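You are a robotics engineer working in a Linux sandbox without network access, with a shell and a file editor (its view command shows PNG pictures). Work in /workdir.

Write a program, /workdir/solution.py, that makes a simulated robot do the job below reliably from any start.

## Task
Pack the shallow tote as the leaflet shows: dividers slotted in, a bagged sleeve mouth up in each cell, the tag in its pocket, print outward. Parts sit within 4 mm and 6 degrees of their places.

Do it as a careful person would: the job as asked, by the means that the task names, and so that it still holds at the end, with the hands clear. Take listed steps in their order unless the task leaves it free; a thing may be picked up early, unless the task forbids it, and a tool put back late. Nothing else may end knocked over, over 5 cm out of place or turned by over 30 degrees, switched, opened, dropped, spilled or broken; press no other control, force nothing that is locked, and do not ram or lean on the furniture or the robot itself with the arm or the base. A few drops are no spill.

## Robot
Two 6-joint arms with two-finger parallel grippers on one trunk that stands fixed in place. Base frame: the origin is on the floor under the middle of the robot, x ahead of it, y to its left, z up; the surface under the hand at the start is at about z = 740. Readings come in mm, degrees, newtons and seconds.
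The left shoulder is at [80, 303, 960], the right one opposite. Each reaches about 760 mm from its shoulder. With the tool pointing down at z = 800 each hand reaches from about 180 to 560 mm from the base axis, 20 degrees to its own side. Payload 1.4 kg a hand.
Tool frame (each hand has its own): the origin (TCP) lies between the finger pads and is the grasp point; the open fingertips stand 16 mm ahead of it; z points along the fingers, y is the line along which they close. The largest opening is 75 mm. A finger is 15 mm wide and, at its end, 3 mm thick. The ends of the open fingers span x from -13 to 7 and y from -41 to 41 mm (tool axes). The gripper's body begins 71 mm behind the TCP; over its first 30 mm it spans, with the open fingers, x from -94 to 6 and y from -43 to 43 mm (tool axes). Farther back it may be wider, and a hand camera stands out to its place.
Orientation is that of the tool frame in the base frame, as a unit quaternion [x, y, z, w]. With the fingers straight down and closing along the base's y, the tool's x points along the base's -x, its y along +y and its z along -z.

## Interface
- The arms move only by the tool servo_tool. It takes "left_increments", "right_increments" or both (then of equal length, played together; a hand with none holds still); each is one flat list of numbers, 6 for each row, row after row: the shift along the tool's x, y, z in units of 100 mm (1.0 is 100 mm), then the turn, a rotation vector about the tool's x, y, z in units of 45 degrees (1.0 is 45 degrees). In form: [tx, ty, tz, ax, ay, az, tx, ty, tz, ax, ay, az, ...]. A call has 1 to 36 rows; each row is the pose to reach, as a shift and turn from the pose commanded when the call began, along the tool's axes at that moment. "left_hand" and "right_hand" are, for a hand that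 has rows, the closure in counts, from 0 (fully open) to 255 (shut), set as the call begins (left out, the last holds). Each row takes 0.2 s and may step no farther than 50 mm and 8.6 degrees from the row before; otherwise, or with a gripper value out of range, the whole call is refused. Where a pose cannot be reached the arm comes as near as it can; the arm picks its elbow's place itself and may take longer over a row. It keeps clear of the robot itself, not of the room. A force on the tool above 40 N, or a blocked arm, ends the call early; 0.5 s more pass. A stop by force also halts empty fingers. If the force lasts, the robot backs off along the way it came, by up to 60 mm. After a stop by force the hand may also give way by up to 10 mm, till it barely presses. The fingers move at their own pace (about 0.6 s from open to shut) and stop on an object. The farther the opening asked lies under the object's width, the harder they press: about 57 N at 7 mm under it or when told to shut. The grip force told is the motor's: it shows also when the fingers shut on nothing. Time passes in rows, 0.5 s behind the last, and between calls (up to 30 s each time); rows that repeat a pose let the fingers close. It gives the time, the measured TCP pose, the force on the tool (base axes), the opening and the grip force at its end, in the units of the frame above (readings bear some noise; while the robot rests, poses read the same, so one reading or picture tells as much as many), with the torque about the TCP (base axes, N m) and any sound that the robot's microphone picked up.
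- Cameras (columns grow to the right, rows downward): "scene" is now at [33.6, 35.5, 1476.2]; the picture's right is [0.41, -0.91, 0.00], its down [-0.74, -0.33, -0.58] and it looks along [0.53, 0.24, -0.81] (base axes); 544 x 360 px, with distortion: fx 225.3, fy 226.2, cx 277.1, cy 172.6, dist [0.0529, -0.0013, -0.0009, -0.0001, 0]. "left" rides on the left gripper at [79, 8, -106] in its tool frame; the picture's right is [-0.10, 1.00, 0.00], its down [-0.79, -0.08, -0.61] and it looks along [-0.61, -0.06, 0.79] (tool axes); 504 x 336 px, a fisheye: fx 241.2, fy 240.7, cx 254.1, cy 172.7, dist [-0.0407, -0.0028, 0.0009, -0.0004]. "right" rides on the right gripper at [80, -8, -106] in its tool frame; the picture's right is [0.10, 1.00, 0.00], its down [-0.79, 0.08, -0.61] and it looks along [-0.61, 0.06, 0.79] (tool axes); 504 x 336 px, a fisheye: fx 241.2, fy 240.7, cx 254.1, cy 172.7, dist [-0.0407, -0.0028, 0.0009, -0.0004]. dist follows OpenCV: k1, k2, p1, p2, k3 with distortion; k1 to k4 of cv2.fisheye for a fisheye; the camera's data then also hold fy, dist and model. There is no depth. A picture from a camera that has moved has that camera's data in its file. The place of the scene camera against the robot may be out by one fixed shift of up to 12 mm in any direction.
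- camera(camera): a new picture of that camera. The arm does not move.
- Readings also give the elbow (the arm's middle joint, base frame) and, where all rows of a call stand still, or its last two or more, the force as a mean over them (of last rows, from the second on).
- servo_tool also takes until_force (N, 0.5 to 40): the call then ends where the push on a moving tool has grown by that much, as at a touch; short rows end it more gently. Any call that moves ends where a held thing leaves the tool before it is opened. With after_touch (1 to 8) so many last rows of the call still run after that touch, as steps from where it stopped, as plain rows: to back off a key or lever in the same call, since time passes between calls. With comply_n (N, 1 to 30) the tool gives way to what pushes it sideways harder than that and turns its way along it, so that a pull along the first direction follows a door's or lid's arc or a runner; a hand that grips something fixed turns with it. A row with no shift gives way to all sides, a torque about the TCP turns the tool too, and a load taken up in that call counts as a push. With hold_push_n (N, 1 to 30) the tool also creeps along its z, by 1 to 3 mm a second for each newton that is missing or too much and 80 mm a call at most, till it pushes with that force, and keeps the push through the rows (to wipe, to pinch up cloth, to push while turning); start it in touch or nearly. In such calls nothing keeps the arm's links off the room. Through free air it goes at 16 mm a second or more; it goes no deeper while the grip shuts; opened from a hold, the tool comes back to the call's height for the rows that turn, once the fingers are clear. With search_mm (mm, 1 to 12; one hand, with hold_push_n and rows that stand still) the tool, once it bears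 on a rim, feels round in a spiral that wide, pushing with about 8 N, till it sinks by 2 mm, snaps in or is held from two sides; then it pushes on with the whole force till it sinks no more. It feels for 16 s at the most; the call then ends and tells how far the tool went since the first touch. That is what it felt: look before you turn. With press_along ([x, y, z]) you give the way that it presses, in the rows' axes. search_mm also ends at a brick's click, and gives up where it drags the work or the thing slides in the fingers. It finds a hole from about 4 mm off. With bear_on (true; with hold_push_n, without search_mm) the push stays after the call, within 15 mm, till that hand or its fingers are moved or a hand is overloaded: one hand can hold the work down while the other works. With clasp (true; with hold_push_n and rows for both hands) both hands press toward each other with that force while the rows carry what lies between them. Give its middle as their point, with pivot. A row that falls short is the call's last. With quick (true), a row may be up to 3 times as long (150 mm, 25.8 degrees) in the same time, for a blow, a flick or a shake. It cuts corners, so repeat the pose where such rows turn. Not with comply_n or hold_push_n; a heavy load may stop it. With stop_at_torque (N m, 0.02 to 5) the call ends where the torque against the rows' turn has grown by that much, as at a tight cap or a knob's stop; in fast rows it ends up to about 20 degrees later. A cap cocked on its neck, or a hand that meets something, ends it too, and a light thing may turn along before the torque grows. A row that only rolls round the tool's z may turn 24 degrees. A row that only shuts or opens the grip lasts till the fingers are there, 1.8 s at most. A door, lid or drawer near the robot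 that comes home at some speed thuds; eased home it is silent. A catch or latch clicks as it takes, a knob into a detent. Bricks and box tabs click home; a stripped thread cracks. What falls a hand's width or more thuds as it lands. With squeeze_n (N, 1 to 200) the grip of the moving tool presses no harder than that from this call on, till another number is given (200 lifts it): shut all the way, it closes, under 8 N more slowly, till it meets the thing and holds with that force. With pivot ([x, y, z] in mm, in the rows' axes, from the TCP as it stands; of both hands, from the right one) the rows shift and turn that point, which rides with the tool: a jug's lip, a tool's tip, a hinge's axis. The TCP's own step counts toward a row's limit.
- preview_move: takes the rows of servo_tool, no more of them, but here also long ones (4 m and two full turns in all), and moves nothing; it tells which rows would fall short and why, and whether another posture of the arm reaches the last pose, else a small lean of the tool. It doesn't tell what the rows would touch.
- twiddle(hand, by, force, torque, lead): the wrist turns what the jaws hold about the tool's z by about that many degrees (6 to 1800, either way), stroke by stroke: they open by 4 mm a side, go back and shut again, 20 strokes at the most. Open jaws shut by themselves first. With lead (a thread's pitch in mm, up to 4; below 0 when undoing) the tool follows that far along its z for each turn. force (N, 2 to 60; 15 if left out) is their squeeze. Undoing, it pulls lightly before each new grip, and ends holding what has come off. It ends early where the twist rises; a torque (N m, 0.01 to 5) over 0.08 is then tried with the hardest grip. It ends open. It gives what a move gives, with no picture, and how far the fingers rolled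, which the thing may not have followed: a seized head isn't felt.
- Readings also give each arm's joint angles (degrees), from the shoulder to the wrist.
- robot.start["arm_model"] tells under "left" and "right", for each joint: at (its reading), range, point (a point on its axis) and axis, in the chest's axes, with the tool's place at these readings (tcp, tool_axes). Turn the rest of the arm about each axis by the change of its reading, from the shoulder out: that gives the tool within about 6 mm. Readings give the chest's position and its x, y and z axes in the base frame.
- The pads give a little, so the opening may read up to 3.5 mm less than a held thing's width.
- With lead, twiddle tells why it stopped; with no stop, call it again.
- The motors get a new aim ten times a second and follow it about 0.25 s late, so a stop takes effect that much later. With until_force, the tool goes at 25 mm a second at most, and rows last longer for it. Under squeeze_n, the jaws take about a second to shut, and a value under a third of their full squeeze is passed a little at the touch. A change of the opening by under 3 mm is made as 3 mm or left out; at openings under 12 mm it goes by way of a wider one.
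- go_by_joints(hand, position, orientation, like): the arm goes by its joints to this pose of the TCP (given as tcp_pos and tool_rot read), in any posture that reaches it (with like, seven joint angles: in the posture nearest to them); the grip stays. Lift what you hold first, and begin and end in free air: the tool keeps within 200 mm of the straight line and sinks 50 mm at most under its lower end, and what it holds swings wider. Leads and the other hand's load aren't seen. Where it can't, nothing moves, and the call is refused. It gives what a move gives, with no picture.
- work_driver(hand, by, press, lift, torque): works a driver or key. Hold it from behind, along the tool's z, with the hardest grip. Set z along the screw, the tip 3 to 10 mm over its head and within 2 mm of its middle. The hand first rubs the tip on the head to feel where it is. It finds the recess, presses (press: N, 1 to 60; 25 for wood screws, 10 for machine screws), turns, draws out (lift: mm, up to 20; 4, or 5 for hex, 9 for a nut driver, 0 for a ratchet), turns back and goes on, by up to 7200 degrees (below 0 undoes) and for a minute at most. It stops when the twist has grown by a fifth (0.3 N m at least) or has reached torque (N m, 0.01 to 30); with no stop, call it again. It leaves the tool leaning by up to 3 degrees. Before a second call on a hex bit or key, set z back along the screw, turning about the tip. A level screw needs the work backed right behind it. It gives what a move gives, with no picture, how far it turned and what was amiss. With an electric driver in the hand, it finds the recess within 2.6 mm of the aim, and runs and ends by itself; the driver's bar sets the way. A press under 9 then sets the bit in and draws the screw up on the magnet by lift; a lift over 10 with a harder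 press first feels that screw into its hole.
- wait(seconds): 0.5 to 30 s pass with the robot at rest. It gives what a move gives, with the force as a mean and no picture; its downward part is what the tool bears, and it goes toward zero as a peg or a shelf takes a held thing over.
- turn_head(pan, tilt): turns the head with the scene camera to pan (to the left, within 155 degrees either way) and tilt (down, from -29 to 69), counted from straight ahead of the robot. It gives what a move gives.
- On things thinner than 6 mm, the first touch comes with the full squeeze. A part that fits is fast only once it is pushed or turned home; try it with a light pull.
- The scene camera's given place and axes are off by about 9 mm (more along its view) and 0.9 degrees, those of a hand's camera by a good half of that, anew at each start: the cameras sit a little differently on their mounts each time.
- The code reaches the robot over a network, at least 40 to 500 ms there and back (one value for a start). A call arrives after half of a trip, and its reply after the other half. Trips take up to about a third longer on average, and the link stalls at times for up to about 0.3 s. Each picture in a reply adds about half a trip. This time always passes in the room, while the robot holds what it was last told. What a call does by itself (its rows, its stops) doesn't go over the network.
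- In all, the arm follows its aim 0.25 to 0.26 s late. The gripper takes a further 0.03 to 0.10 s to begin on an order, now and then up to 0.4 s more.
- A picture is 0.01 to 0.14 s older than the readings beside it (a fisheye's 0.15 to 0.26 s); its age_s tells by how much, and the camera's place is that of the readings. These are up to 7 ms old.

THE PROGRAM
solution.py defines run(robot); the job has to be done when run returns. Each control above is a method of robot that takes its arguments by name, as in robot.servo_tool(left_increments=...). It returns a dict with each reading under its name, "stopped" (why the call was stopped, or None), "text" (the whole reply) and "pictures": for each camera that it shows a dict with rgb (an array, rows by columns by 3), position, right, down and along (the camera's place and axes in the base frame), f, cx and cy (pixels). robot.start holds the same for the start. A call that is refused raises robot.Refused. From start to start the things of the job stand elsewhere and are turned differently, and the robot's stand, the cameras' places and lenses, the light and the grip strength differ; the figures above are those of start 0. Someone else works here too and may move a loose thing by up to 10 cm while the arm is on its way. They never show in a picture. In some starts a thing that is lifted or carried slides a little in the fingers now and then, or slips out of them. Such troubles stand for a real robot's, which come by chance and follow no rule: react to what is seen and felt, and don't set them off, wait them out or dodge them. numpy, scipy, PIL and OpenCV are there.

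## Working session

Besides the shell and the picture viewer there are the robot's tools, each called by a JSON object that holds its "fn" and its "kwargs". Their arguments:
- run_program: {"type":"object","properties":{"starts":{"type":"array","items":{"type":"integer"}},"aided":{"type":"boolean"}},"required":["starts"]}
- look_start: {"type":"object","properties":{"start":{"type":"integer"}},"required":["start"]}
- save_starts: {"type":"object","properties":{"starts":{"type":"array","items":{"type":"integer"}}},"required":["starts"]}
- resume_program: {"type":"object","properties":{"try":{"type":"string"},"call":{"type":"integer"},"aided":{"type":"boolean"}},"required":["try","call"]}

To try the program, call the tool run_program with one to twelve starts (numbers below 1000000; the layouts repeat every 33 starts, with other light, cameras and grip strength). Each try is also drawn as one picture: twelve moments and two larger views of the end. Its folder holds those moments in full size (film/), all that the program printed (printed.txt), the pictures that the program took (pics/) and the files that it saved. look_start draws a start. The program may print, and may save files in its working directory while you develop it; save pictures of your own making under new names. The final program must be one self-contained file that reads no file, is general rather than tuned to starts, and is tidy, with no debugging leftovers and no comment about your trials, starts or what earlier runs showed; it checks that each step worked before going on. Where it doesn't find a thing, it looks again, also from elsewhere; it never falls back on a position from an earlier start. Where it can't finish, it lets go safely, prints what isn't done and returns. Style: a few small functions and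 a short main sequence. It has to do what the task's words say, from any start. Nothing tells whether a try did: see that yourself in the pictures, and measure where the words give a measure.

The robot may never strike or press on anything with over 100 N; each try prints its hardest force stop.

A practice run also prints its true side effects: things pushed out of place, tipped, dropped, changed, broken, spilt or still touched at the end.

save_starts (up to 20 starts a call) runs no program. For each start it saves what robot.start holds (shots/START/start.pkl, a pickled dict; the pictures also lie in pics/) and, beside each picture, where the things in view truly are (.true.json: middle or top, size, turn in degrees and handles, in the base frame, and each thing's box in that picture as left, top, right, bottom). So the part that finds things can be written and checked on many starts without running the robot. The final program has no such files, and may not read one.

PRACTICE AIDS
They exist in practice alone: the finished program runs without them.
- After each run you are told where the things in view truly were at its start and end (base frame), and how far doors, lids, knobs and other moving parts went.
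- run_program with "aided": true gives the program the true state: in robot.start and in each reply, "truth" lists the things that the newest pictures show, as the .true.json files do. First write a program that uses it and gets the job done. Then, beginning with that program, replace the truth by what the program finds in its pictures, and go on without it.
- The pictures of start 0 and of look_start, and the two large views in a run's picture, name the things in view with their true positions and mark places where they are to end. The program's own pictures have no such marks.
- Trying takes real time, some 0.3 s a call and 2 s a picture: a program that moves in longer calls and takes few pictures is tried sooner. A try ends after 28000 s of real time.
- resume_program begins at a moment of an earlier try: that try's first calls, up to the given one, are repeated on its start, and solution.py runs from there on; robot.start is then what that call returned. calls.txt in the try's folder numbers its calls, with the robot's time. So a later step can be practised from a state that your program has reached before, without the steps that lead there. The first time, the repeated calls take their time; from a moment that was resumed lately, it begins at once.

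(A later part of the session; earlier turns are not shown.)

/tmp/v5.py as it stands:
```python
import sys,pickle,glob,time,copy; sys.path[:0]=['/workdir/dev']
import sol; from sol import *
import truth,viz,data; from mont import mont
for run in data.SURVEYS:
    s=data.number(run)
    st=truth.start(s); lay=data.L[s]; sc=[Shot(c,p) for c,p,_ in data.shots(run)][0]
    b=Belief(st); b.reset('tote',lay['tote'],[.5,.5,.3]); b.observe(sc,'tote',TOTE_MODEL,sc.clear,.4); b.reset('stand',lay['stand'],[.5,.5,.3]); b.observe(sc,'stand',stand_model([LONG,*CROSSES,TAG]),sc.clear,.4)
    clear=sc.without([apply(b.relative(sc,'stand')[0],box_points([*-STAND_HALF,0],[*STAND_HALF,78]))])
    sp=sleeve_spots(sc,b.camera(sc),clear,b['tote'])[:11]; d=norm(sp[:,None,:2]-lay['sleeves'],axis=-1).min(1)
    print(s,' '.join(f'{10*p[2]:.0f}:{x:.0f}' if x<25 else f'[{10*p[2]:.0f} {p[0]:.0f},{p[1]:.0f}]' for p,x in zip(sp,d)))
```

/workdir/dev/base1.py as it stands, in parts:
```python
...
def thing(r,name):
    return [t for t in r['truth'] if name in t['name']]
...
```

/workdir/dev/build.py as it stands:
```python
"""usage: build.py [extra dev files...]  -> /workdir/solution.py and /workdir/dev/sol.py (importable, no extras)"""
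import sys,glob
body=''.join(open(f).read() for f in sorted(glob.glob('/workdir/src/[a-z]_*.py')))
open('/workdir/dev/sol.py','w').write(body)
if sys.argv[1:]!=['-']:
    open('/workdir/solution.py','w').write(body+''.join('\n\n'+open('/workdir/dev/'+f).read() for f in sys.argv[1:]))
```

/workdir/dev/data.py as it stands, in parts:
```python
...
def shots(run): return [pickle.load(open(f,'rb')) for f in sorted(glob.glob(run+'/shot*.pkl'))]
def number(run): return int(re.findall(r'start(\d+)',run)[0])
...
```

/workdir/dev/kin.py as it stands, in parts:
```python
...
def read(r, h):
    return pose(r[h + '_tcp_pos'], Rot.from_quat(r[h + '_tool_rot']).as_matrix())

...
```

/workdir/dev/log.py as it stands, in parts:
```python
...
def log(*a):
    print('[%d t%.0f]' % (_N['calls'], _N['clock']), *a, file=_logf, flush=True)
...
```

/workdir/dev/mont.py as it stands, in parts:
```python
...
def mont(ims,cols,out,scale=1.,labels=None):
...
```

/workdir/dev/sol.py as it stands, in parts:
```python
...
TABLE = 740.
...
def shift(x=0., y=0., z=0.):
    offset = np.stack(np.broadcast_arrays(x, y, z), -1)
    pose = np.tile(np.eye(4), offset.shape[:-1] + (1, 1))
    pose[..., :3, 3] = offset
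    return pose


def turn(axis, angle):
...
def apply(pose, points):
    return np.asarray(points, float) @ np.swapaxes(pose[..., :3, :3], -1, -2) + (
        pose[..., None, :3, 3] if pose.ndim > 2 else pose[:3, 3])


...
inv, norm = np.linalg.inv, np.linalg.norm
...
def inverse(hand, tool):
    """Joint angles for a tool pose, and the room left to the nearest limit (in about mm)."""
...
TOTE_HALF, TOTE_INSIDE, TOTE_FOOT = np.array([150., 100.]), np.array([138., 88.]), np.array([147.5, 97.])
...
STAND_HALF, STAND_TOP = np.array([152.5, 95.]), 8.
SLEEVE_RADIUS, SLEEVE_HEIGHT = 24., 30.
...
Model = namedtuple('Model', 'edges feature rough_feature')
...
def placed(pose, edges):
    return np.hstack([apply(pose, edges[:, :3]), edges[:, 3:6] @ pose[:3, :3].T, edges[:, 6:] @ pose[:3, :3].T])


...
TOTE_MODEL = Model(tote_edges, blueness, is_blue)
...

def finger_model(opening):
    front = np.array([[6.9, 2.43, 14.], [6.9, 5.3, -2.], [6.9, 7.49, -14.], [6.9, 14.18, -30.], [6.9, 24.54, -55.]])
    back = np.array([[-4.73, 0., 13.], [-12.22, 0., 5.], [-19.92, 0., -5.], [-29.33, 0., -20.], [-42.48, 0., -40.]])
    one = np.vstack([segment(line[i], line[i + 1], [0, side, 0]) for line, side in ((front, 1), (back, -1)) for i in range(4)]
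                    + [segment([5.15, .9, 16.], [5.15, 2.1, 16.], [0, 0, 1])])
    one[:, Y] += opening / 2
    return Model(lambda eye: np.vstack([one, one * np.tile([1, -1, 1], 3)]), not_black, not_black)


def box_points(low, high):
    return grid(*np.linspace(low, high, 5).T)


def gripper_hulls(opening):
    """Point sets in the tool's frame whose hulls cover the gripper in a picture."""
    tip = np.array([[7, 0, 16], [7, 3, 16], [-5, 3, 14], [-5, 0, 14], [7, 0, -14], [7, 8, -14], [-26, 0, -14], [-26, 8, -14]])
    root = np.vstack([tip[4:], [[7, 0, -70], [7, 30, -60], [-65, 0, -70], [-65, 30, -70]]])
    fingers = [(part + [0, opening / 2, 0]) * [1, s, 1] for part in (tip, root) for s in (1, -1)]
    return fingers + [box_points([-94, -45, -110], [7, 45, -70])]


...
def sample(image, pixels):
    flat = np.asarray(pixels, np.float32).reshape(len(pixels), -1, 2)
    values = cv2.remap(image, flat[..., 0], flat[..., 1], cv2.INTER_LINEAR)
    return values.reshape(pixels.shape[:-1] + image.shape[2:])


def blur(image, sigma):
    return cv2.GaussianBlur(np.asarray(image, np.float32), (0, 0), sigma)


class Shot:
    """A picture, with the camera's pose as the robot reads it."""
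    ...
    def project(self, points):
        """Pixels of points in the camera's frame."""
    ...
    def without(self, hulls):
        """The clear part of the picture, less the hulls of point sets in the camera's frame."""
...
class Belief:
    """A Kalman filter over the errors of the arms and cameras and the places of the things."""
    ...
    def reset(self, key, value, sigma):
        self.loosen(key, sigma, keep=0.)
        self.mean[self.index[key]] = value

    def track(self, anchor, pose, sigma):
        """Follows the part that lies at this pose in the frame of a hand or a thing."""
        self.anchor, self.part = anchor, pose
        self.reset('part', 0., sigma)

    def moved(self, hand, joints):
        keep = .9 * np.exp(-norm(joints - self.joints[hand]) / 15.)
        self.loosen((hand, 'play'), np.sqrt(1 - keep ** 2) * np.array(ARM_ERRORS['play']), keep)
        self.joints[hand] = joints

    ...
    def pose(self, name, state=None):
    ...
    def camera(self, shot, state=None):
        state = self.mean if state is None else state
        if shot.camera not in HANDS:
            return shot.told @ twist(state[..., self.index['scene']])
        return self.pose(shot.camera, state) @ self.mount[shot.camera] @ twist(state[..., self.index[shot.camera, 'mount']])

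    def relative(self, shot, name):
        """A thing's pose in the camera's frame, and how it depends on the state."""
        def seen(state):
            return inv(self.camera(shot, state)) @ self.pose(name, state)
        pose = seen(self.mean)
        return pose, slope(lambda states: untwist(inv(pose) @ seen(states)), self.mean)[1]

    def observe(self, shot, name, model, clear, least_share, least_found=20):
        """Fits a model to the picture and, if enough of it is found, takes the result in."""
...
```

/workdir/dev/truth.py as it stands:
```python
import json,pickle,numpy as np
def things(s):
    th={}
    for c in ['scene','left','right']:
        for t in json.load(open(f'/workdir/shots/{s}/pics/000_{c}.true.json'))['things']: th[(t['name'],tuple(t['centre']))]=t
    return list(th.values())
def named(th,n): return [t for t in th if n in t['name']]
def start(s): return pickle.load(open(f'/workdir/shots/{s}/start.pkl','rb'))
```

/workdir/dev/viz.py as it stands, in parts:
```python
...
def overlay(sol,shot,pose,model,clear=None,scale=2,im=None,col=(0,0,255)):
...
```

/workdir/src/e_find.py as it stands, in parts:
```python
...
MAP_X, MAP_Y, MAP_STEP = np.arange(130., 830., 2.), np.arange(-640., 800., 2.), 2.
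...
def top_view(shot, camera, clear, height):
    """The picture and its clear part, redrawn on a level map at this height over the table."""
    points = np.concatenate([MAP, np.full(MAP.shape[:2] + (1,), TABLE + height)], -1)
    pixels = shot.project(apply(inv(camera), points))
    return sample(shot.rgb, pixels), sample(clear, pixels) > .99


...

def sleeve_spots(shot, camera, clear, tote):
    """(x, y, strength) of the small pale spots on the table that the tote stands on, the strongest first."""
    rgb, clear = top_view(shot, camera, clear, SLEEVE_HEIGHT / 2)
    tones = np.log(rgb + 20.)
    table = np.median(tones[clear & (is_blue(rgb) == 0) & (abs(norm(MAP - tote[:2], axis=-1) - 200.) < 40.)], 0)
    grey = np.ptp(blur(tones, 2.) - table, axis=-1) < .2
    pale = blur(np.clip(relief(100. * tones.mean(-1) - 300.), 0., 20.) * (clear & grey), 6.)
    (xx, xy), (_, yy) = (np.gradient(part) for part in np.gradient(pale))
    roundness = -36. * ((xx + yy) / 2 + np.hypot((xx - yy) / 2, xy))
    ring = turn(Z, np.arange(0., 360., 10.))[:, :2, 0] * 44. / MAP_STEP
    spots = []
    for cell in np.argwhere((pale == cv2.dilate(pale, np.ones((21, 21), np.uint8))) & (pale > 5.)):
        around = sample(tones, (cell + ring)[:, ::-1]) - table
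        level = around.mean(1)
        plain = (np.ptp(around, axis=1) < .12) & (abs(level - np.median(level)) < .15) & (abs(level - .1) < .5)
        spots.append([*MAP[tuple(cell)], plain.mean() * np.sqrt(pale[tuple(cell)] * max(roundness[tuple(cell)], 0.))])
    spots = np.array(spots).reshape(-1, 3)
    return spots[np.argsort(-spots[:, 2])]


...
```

View /tmp/a.png

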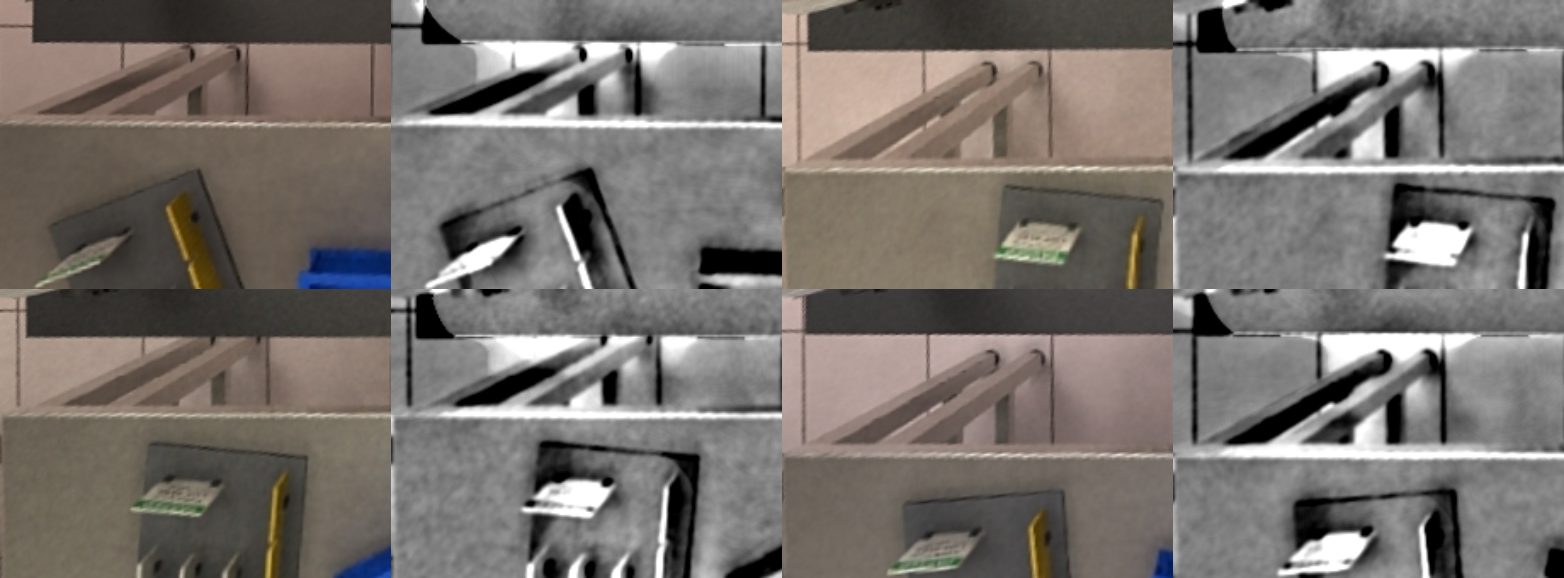

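```bash
cd /workdir; python - <<'EOF'
s=open('src/e_find.py').read()
s=s.replace('def sleeve_spots','''def table_front(shot, camera, nearest):
    """x of the table's edge: the first long line on the robot's side of the nearest thing."""
    tones = blur(np.log(top_view(shot, camera, shot.clear, 0.)[0] + 20.), 1.)
    steps = norm(np.gradient(tones, axis=0), axis=-1)
    columns = np.flatnonzero(abs(MAP_Y - 50.) < 400.)
    rows = np.arange(len(MAP_X))[:, None, None] + np.linspace(-.06, .06, 13)[:, None] * MAP_Y[columns] / MAP_STEP
    line = np.percentile(steps[np.clip(rows.round().astype(int), 0, len(MAP_X) - 1), columns], 30, axis=-1).max(1)
    lines = MAP_X[(line > max(.012, 4 * np.median(line))) & (MAP_X < nearest + 5.)]
    return lines.max() - 4. if len(lines) else nearest


def sleeve_spots''')
open('src/e_find.py','w').write(s)
s=open('/tmp/v5.py').read()
s=s.replace("    sp=sleeve","    near=min(apply(b.pose('stand'),box_points([*-STAND_HALF,0],[*STAND_HALF,78]))[:,0].min(),apply(b.pose('tote'),box_points([*-TOTE_HALF,0],[*TOTE_HALF,78]))[:,0].min());fr=table_front(sc,b.camera(sc),near); print('front',fr,round(near),lay['sleeves'][:,0].min()-24,end=' ')\n    sp=sleeve").replace("[:11];","; sp=sp[sp[:,0]>fr+12][:10];")
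open('/tmp/v5.py','w').write(s)
EOF
python dev/build.py -; python /tmp/v5.py
```

```text
front 286.0 346 298.0 0 82:9 79:9 78:9 72:8 71:9 67:7 66:10 58:13 [30 778,-160] [21 768,220]
front 234.0 266 250.0 12 75:3 70:5 63:4 58:6 57:2 56:1 54:1 49:3 [29 672,428] [22 746,476]
front 284.0 334 329.0 14 82:6 74:4 69:5 68:5 67:6 66:2 64:6 59:7 [29 744,260] [26 728,-116]
front 184.0 228 241.0 19 72:12 70:12 70:11 70:6 66:8 58:9 58:8 55:6 [30 758,-210] [26 656,204]
front 336.0 341 401.0 2 67:3 64:2 62:3 61:3 59:2 58:2 54:5 47:4 [41 782,-164] [34 794,218]
front 286.0 343 274.0 22 88:9 85:8 76:8 72:11 71:12 70:10 69:13 [30 762,202] [12 738,-148] [6 828,226]
front 186.0 227 212.0 23 77:7 74:4 74:6 68:6 64:5 56:1 51:5 50:2 [33 760,-34] [27 668,358]
front 284.0 314 292.0 27 69:4 61:6 60:4 59:2 57:3 56:4 55:4 48:7 [34 700,112] [25 756,-256]
front 334.0 371 358.0 32 73:5 70:7 70:7 67:8 64:8 64:6 64:10 63:5 [46 768,-90] [30 798,292]
front 186.0 221 226.0 4 76:11 71:1 70:8 67:8 64:5 62:4 47:4 47:7 [29 770,38] [27 640,422]
front 188.0 242 224.0 8 73:6 72:3 69:6 68:2 67:3 67:5 63:5 46:1 [32 758,-156] [30 742,192]
```

```bash
cd /workdir; python - <<'EOF'
s=open('src/e_find.py').read()
s=s.replace('''    lines = MAP_X[(line > max(.012, 4 * np.median(line))) & (MAP_X < nearest + 5.)]
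    return lines.max() - 4. if len(lines) else nearest
''','''    strong = (line > max(.012, 4 * np.median(line))) & (MAP_X < nearest + 5.)
    if not strong.any():
        return nearest
    return MAP_X[(line * (abs(MAP_X - MAP_X[strong].max() + 8.) < 12.)).argmax()]
''')
open('src/e_find.py','w').write(s)
s=open('src/b_models.py').read()
s=s.replace('def finger_model','''def sleeve_edges(eye):
    """A sleeve's mouth, and the near half of its foot."""
    out, along = np.moveaxis(turn(Z, np.arange(0., 360., 5.))[:, :3, :2], -1, 0)
    mouth = np.hstack([out * (SLEEVE_RADIUS - .3), along, -out])
    foot = placed(shift(z=-SLEEVE_HEIGHT), mouth)
    return np.vstack([mouth, foot[out @ eye > SLEEVE_RADIUS + 10.]])


SLEEVE_MODEL = Model(sleeve_edges, brightness, brightness)


def finger_model''')
open('src/b_models.py','w').write(s)
EOF
python dev/build.py -; python /tmp/v5.py | cut -c1-30 | tr '\n' ';'; cat > /tmp/v7.py <<'EOF'
import sys,pickle,glob,time,copy,json; sys.path[:0]=['/workdir/dev']
import sol; from sol import *
import truth,viz,data; from mont import mont
np.set_printoptions(precision=1,suppress=True,linewidth=200)
of=sol.fit_edges; last=[None]
def fe(*a):
    last[0]=of(*a); return last[0]
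sol.fit_edges=fe
ims=[]; rng=np.random.default_rng(1)
for run in data.SURVEYS:
    s=data.number(run); st=truth.start(s); lay=data.L[s]
    S=[Shot(c,p) for c,p,_ in data.shots(run)]
    b=Belief(st); h='left'; s0=Shot(h,st['pictures'][h]); b.observe(s0,h,finger_model(75),s0.clear,.5); b.reset('tote',lay['tote'],[.5,.5,.3])
    o=''
    for sh in S[1:3]:
        b.moved(h,inverse(h,sh.told@inv(b.mount[h]))[0])
        clear=sh.without([apply(inv(b.camera(sh))@b.pose(h),p) for p in gripper_hulls(75)])
        b.observe(sh,'tote',TOTE_MODEL,clear,.3)
    for p in lay['sleeves']:
        c=copy.deepcopy(b); e=rng.normal(size=2)*6
        c.track(None,shift(*(p+e),TABLE+30),[8,8,.3,.2,.2,.01]); T=c.relative(sh,'part')[0]; px=sh.project(T[None,:3,3])
        if sample(clear,px)[0]<1 or norm(T[:3,3])>380: continue
        c.observe(sh,'part',SLEEVE_MODEL,clear,0); o+=f" {c.pose('part')[:2,3]-p}{last[0].share:.2f}"
        im=viz.overlay(sol,sh,c.relative(sh,'part')[0],SLEEVE_MODEL,None,3); im=cv2.copyMakeBorder(im,100,100,100,100,0); u,v=(px[0]*3).astype(int); ims.append(im[v:v+200,u:u+200])
    print(s,o)
mont(ims[:40],10,'/tmp/a.png')
EOF
python /tmp/v7.py
```

```text
front 278.0 346 298.0 0 82:9 7;front 232.0 266 250.0 12 75:3 ;front 278.0 334 329.0 14 82:6 ;front 184.0 228 241.0 19 72:12;front 328.0 341 401.0 2 67:3 6;front 280.0 343 274.0 22 88:9 ;front 186.0 227 212.0 23 77:7 ;front 280.0 314 292.0 27 69:4 ;front 328.0 371 358.0 32 73:5 ;front 186.0 221 226.0 4 76:11 ;front 188.0 242 224.0 8 73:6 7;0  [-1.1  0.8]0.51 [-1.6  0.8]0.45 [-1.7 -0.1]0.55
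12  [-1.1  2.7]0.62
14 
19  [-0.4  4.9]0.54 [ 1.9 -4.9]0.18 [-0.4  5.4]0.41
2 
22  [-3.9 14.7]0.47 [5.3 4.1]0.46 [-4.6 14. ]0.29 [-2.8 13.7]0.33
23  [-0.5 -1.1]0.68 [-0.9 -0.4]0.83 [-0.7 -0.1]0.73
27  [-4.4  5. ]0.37
32  [-4.4  1. ]0.51
4  [-0.9 -1.1]0.71
8  [-1.2  0.3]0.55 [-1.7 -0.9]0.62
```

View /tmp/a.png

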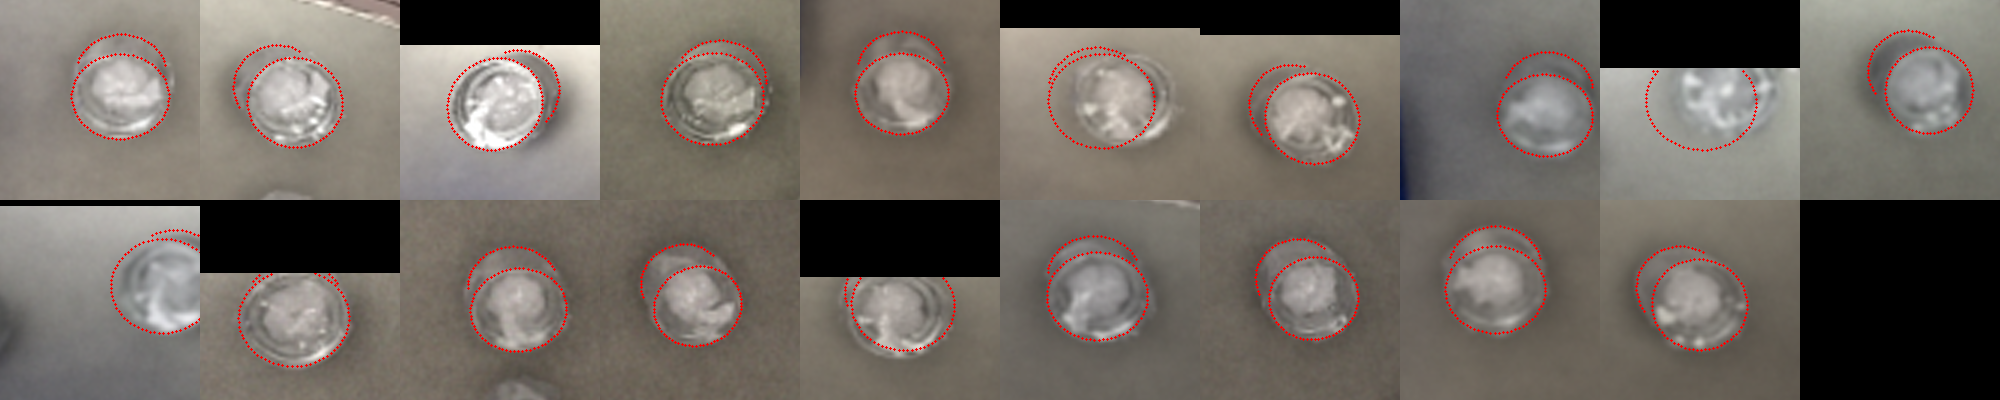

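```bash
cd /workdir && ls -la . src dev && cat src/a_geo.py src/b_models.py
```

```text
.:
total 64
drwxr-xr-x  8 agent agent  4096 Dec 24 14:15 .
drwxr-xr-x 22 root  root   4096 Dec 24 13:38 ..
drwxr-xr-x  2 agent agent  4096 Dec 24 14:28 dev
drwxr-xr-x  2 agent agent  4096 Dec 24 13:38 pics
drwxr-xr-x 17 agent agent  4096 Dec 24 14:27 runs
drwxr-xr-x 35 agent agent  4096 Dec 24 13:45 shots
-rw-r--r--  1 agent agent 29865 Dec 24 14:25 solution.py
drwxr-xr-x  2 agent agent  4096 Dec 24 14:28 src
drwxr-xr-x  3 agent agent  4096 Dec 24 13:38 start0

dev:
total 96
drwxr-xr-x 2 agent agent  4096 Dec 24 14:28 .
drwxr-xr-x 8 agent agent  4096 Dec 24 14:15 ..
-rw-r--r-- 1 agent agent  1895 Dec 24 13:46 base0.py
-rw-r--r-- 1 agent agent  1412 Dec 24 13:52 base1.py
-rw-r--r-- 1 agent agent   401 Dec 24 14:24 build.py
-rw-r--r-- 1 agent agent   302 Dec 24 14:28 data.py
-rw-r--r-- 1 agent agent  2533 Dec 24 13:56 fit0.py
-rw-r--r-- 1 agent agent  3078 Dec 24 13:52 kin.py
-rw-r--r-- 1 agent agent  9786 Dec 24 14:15 layouts.pkl
-rw-r--r-- 1 agent agent  3135 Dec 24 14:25 log.py
-rw-r--r-- 1 agent agent   726 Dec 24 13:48 mont.py
-rw-r--r-- 1 agent agent 31351 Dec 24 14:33 sol.py
-rw-r--r-- 1 agent agent   562 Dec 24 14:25 t_survey.py
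-rw-r--r-- 1 agent agent   386 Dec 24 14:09 truth.py
-rw-r--r-- 1 agent agent   657 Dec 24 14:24 viz.py

src:
total 52
drwxr-xr-x 2 agent agent  4096 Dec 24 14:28 .
drwxr-xr-x 8 agent agent  4096 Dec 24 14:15 ..
-rw-r--r-- 1 agent agent  5049 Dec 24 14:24 a_geo.py
-rw-r--r-- 1 agent agent  5964 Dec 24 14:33 b_models.py
-rw-r--r-- 1 agent agent 10866 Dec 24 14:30 c_vision.py
-rw-r--r-- 1 agent agent  4671 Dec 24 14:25 d_arm.py
-rw-r--r-- 1 agent agent  4801 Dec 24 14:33 e_find.py
from collections import namedtuple

import cv2
import numpy as np
from scipy.spatial.transform import Rotation

# Lengths are in mm and angles in degrees. Poses are 4 x 4 matrices, or arrays of them.
TABLE = 740.
HANDS = ('right', 'left')
OTHER = {'right': 'left', 'left': 'right'}
SIDE = {'right': -1., 'left': 1.}
X, Y, Z = 0, 1, 2


# ---------------------------------------------------------------- geometry

def shift(x=0., y=0., z=0.):
    offset = np.stack(np.broadcast_arrays(x, y, z), -1)
    pose = np.tile(np.eye(4), offset.shape[:-1] + (1, 1))
    pose[..., :3, 3] = offset
    return pose


def turn(axis, angle):
    angle = np.radians(angle)
    i, j = (axis + 1) % 3, (axis + 2) % 3
    pose = np.tile(np.eye(4), np.shape(angle) + (1, 1))
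    pose[..., i, i] = pose[..., j, j] = np.cos(angle)
    pose[..., j, i], pose[..., i, j] = np.sin(angle), -np.sin(angle)
    return pose


def on_table(place):
    """Pose of a thing that stands at (x, y, yaw)."""
    place = np.asarray(place, float)
    return shift(place[..., 0], place[..., 1], TABLE) @ turn(Z, place[..., 2])


def downward(yaw=0., lean=0.):
    """A tool that points down and leans toward the heading yaw, its camera trailing."""
    return turn(Z, yaw) @ turn(Y, 180. - np.asarray(lean, float))


def twist(vector):
    """Pose from a shift and a rotation vector."""
    vector = np.asarray(vector, float)
    pose = shift(vector[..., X], vector[..., Y], vector[..., Z])
    pose[..., :3, :3] = Rotation.from_rotvec(np.radians(vector[..., 3:])).as_matrix()
    return pose


def untwist(pose):
    rotation = Rotation.from_matrix(pose[..., :3, :3]).as_rotvec(degrees=True)
    return np.concatenate([pose[..., :3, 3], rotation], -1)


def apply(pose, points):
    return np.asarray(points, float) @ np.swapaxes(pose[..., :3, :3], -1, -2) + (
        pose[..., None, :3, 3] if pose.ndim > 2 else pose[:3, 3])


def angle_of(x, y):
    return np.degrees(np.arctan2(y, x))


def wrap(angle):
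    return (angle + 180.) % 360. - 180.


def grid(*axes):
    return np.stack(np.meshgrid(*axes, indexing='ij'), -1).reshape(-1, len(axes)).astype(float)


def slope(function, at, step=.01):
    """Value and Jacobian of a function that maps rows to rows."""
    values = function(at + step * np.eye(len(at) + 1, len(at), -1))
    return values[0], (values[1:] - values[0]).T / step


def unit(vectors):
    return vectors / (norm(vectors, axis=-1, keepdims=True) + 1e-9)


inv, norm = np.linalg.inv, np.linalg.norm


# ---------------------------------------------------------------- arm kinematics

UPPER_ARM, FOREARM, FOREARM_BEND, WRIST = 264., 252.2, 13.76, 74.
WRIST_TO_TCP = np.array([44., 0., 166.3])
JOINT_LOW = np.array([-110., -88., 2., -88., -88., -118.])
JOINT_HIGH = np.array([110., 118., 175., 88., 88., 118.])


def arm_base(hand):
    return np.array([60., 300. * SIDE[hand], 960.])


def arm_frames(hand, joints):
    """Poses of the shoulder, the elbow, the two wrist joints and the tool."""
    swing, raised, bent, pitch, side, roll = np.moveaxis(joints, -1, 0)
    shoulder = shift(*arm_base(hand)) @ turn(Z, swing) @ shift(20.) @ turn(Y, raised)
    elbow = shoulder @ shift(z=UPPER_ARM) @ turn(Y, bent - FOREARM_BEND)
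    wrist = elbow @ shift(z=FOREARM) @ turn(Y, pitch + FOREARM_BEND)
    flange = wrist @ shift(z=WRIST) @ turn(X, -side) @ turn(Z, -roll)
    return shoulder, elbow, wrist, flange, flange @ shift(*WRIST_TO_TCP)


def forward(hand, joints):
    return arm_frames(hand, joints)[-1]


def inverse(hand, tool):
    """Joint angles for a tool pose, and the room left to the nearest limit (in about mm)."""
    flange = tool[..., :3, 3] - tool[..., :3, :3] @ WRIST_TO_TCP - arm_base(hand)
    swing = angle_of(flange[..., X], flange[..., Y])
    axes = turn(Z, -swing) @ tool
    pitch = angle_of(-axes[..., Z, Z], -axes[..., X, Z])
    side = np.degrees(np.arcsin(np.clip(axes[..., Y, Z], -1, 1)))
    roll = angle_of(axes[..., Y, Y], -axes[..., Y, X])
    out = norm(flange[..., :2], axis=-1) - 20. + WRIST * np.sin(np.radians(pitch))
    up = flange[..., Z] + WRIST * np.cos(np.radians(pitch))
    span = np.hypot(out, up)
    bend = np.arccos(np.clip((span ** 2 - UPPER_ARM ** 2 - FOREARM ** 2) / (2 * UPPER_ARM * FOREARM), -1, 1))
    raised = angle_of(up, out) - angle_of(UPPER_ARM + FOREARM * np.cos(bend), FOREARM * np.sin(bend))
    bent = np.degrees(bend) + FOREARM_BEND
    joints = np.stack([swing, raised, bent, 180. + pitch - raised - bent, side, roll], -1)
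    limits = 2.5 * np.minimum(joints - JOINT_LOW, JOINT_HIGH - joints).min(-1)
    return joints, np.minimum(np.minimum(UPPER_ARM + FOREARM - span, out - 150.), limits)


def room(hand, tool):
    return inverse(hand, tool)[1]


def gravity_torques(hand, joints):
    """Relative load of the arm's weight on each joint."""
    def height(angles):
        _, elbow, wrist, _, tool = arm_frames(hand, angles)
        return 1.5 * elbow[..., Z, 3] + 1.2 * wrist[..., Z, 3] + (tool @ shift(-44., 0., -110.))[..., Z, 3]
    return -slope(height, joints)[1] * np.degrees(.001)


# ---------------------------------------------------------------- the things of the job
# The tote's frame is on the table under its middle, with the pocket toward -y.
# A flat part's frame is in the middle of its top edge, x along it, and a tag's print faces -y.
# A sleeve's frame is in the middle of its mouth.

TOTE_HALF, TOTE_INSIDE, TOTE_FOOT = np.array([150., 100.]), np.array([138., 88.]), np.array([147.5, 97.])
RIM, FLOOR = 60., 3.
STAND_HALF, STAND_TOP = np.array([152.5, 95.]), 8.
SLEEVE_RADIUS, SLEEVE_HEIGHT = 24., 30.
CELLS = [(x, y) for y in (44.5, -44.5) for x in (-104., -34.5, 34.5, 104.)]
SLOTS = [shift(x, 0., FLOOR + 40.) @ turn(Z, 90.) for x in (0., -69., 69.)]


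def blueness(rgb):
    return rgb[..., 2] - rgb[..., 0]


def is_blue(rgb):
    return 100. * (blueness(rgb) > .5 * (rgb[..., 2] + 10.))


def yellowness(rgb):
    return np.minimum(rgb[..., 0], rgb[..., 1]) - rgb[..., 2]


def greenness(rgb):
    return 2. * (rgb[..., 1] - np.maximum(rgb[..., 0], rgb[..., 2]))


def whiteness(rgb):
    return rgb[..., 0] - .4 * rgb[..., 2]


def brightness(rgb):
    return (rgb[..., 0] + rgb[..., 1]) / 2.


def not_black(rgb):
    return np.minimum(rgb.max(-1), 130.)


Flat = namedtuple('Flat', 'name length thickness height painted feature clip seats')
LONG = Flat('long divider', 274., 4., 40., 40., yellowness, shift(2.5, 72., 48.), [shift(z=FLOOR + 40.)])
CROSSES = [Flat('cross divider', 174., 4., 40., 40., whiteness, shift(52.5, y, 48.), SLOTS) for y in (24., -24., -72.)]
TAG = Flat('tag', 74., 3., 70., 15., greenness, shift(-112.5, -35., 78.) @ turn(Z, -90.), [shift(0., -102.2, 78.)])

# edges(eye) gives rows of point, direction, and the side on which the feature is higher.
Model = namedtuple('Model', 'edges feature rough_feature')


def segment(start, end, high_side, spacing=5.):
    start, end = np.array(start, float), np.array(end, float)
    count = max(5, int(norm(end - start) / spacing))
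    points = start + (end - start) * (np.arange(count)[:, None] + .5) / count
    return np.hstack([points, np.tile(np.r_[unit(end - start), high_side], (count, 1))])


def rectangle(half, z, spacing=5.):
    """The four sides of a level rectangle, in the order +x, -x, +y, -y."""
    x, y = half
    return ([segment([s * x, -y, z], [s * x, y, z], [-s, 0, 0], spacing) for s in (1, -1)]
            + [segment([-x, s * y, z], [x, s * y, z], [0, -s, 0], spacing) for s in (1, -1)])


def placed(pose, edges):
    return np.hstack([apply(pose, edges[:, :3]), edges[:, 3:6] @ pose[:3, :3].T, edges[:, 6:] @ pose[:3, :3].T])


def inverted(edges):
    return edges * np.repeat([1., 1., -1.], 3)


def box_outline(eye, middle, half, spacing=3.):
    edges = []
    for along in (X, Y, Z):
        i, j = (along + 1) % 3, (along + 2) % 3
        for si, sj in grid((-1, 1), (-1, 1)):
            if (si * (eye[i] - middle[i]) > half[i]) != (sj * (eye[j] - middle[j]) > half[j]):
                corner = np.zeros(3)
                corner[[i, j]] = si * half[i], sj * half[j]
                reach = np.eye(3)[along] * half[along]
                edges.append(segment(middle + corner - reach, middle + corner + reach, -unit(corner), spacing))
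    return np.vstack(edges)


def tote_edges(eye):
    """The tote's outline: the rim of the far walls and the foot of the near ones."""
    edges = [np.zeros((0, 9))]
    for rim, foot in zip(rectangle(TOTE_HALF, RIM), rectangle(TOTE_FOOT, 0.)):
        outside = (rim[0, :3] - eye) @ rim[0, 6:]
        if not 0. <= outside <= 25.:
            edges.append(foot if outside > 0. else rim)
    edges = np.vstack(edges)
    at_pocket = (abs(edges[:, X]) < 52.) & (abs(edges[:, Y]) > 95.) & (edges[:, Y] * eye[Y] > -4000.)
    return edges[~at_pocket]


TOTE_MODEL = Model(tote_edges, blueness, is_blue)


def top_edges(flat):
    return np.vstack(rectangle((flat.length / 2, flat.thickness / 2), 0.))


def stand_model(flats):
    def edges(eye):
        plate = box_outline(eye, np.array([0., 0., STAND_TOP / 2]), np.r_[STAND_HALF, STAND_TOP / 2], 5.)
        return np.vstack([inverted(plate)] + [placed(flat.clip, top_edges(flat)) for flat in flats])
    return Model(edges, brightness, brightness)


def flat_model(flat):
    half = np.array([flat.length, flat.thickness, flat.painted]) / 2
    return Model(lambda eye: box_outline(eye, np.array([0., 0., -half[Z]]), half), flat.feature, flat.feature)


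def sleeve_edges(eye):
    """A sleeve's mouth, and the near half of its foot."""
    out, along = np.moveaxis(turn(Z, np.arange(0., 360., 5.))[:, :3, :2], -1, 0)
    mouth = np.hstack([out * (SLEEVE_RADIUS - .3), along, -out])
    foot = placed(shift(z=-SLEEVE_HEIGHT), mouth)
    return np.vstack([mouth, foot[out @ eye > SLEEVE_RADIUS + 10.]])


SLEEVE_MODEL = Model(sleeve_edges, brightness, brightness)


def finger_model(opening):
    front = np.array([[6.9, 2.43, 14.], [6.9, 5.3, -2.], [6.9, 7.49, -14.], [6.9, 14.18, -30.], [6.9, 24.54, -55.]])
    back = np.array([[-4.73, 0., 13.], [-12.22, 0., 5.], [-19.92, 0., -5.], [-29.33, 0., -20.], [-42.48, 0., -40.]])
    one = np.vstack([segment(line[i], line[i + 1], [0, side, 0]) for line, side in ((front, 1), (back, -1)) for i in range(4)]
                    + [segment([5.15, .9, 16.], [5.15, 2.1, 16.], [0, 0, 1])])
    one[:, Y] += opening / 2
    return Model(lambda eye: np.vstack([one, one * np.tile([1, -1, 1], 3)]), not_black, not_black)


def box_points(low, high):
    return grid(*np.linspace(low, high, 5).T)


def gripper_hulls(opening):
    """Point sets in the tool's frame whose hulls cover the gripper in a picture."""
    tip = np.array([[7, 0, 16], [7, 3, 16], [-5, 3, 14], [-5, 0, 14], [7, 0, -14], [7, 8, -14], [-26, 0, -14], [-26, 8, -14]])
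    root = np.vstack([tip[4:], [[7, 0, -70], [7, 30, -60], [-65, 0, -70], [-65, 30, -70]]])
    fingers = [(part + [0, opening / 2, 0]) * [1, s, 1] for part in (tip, root) for s in (1, -1)]
    return fingers + [box_points([-94, -45, -110], [7, 45, -70])]
```

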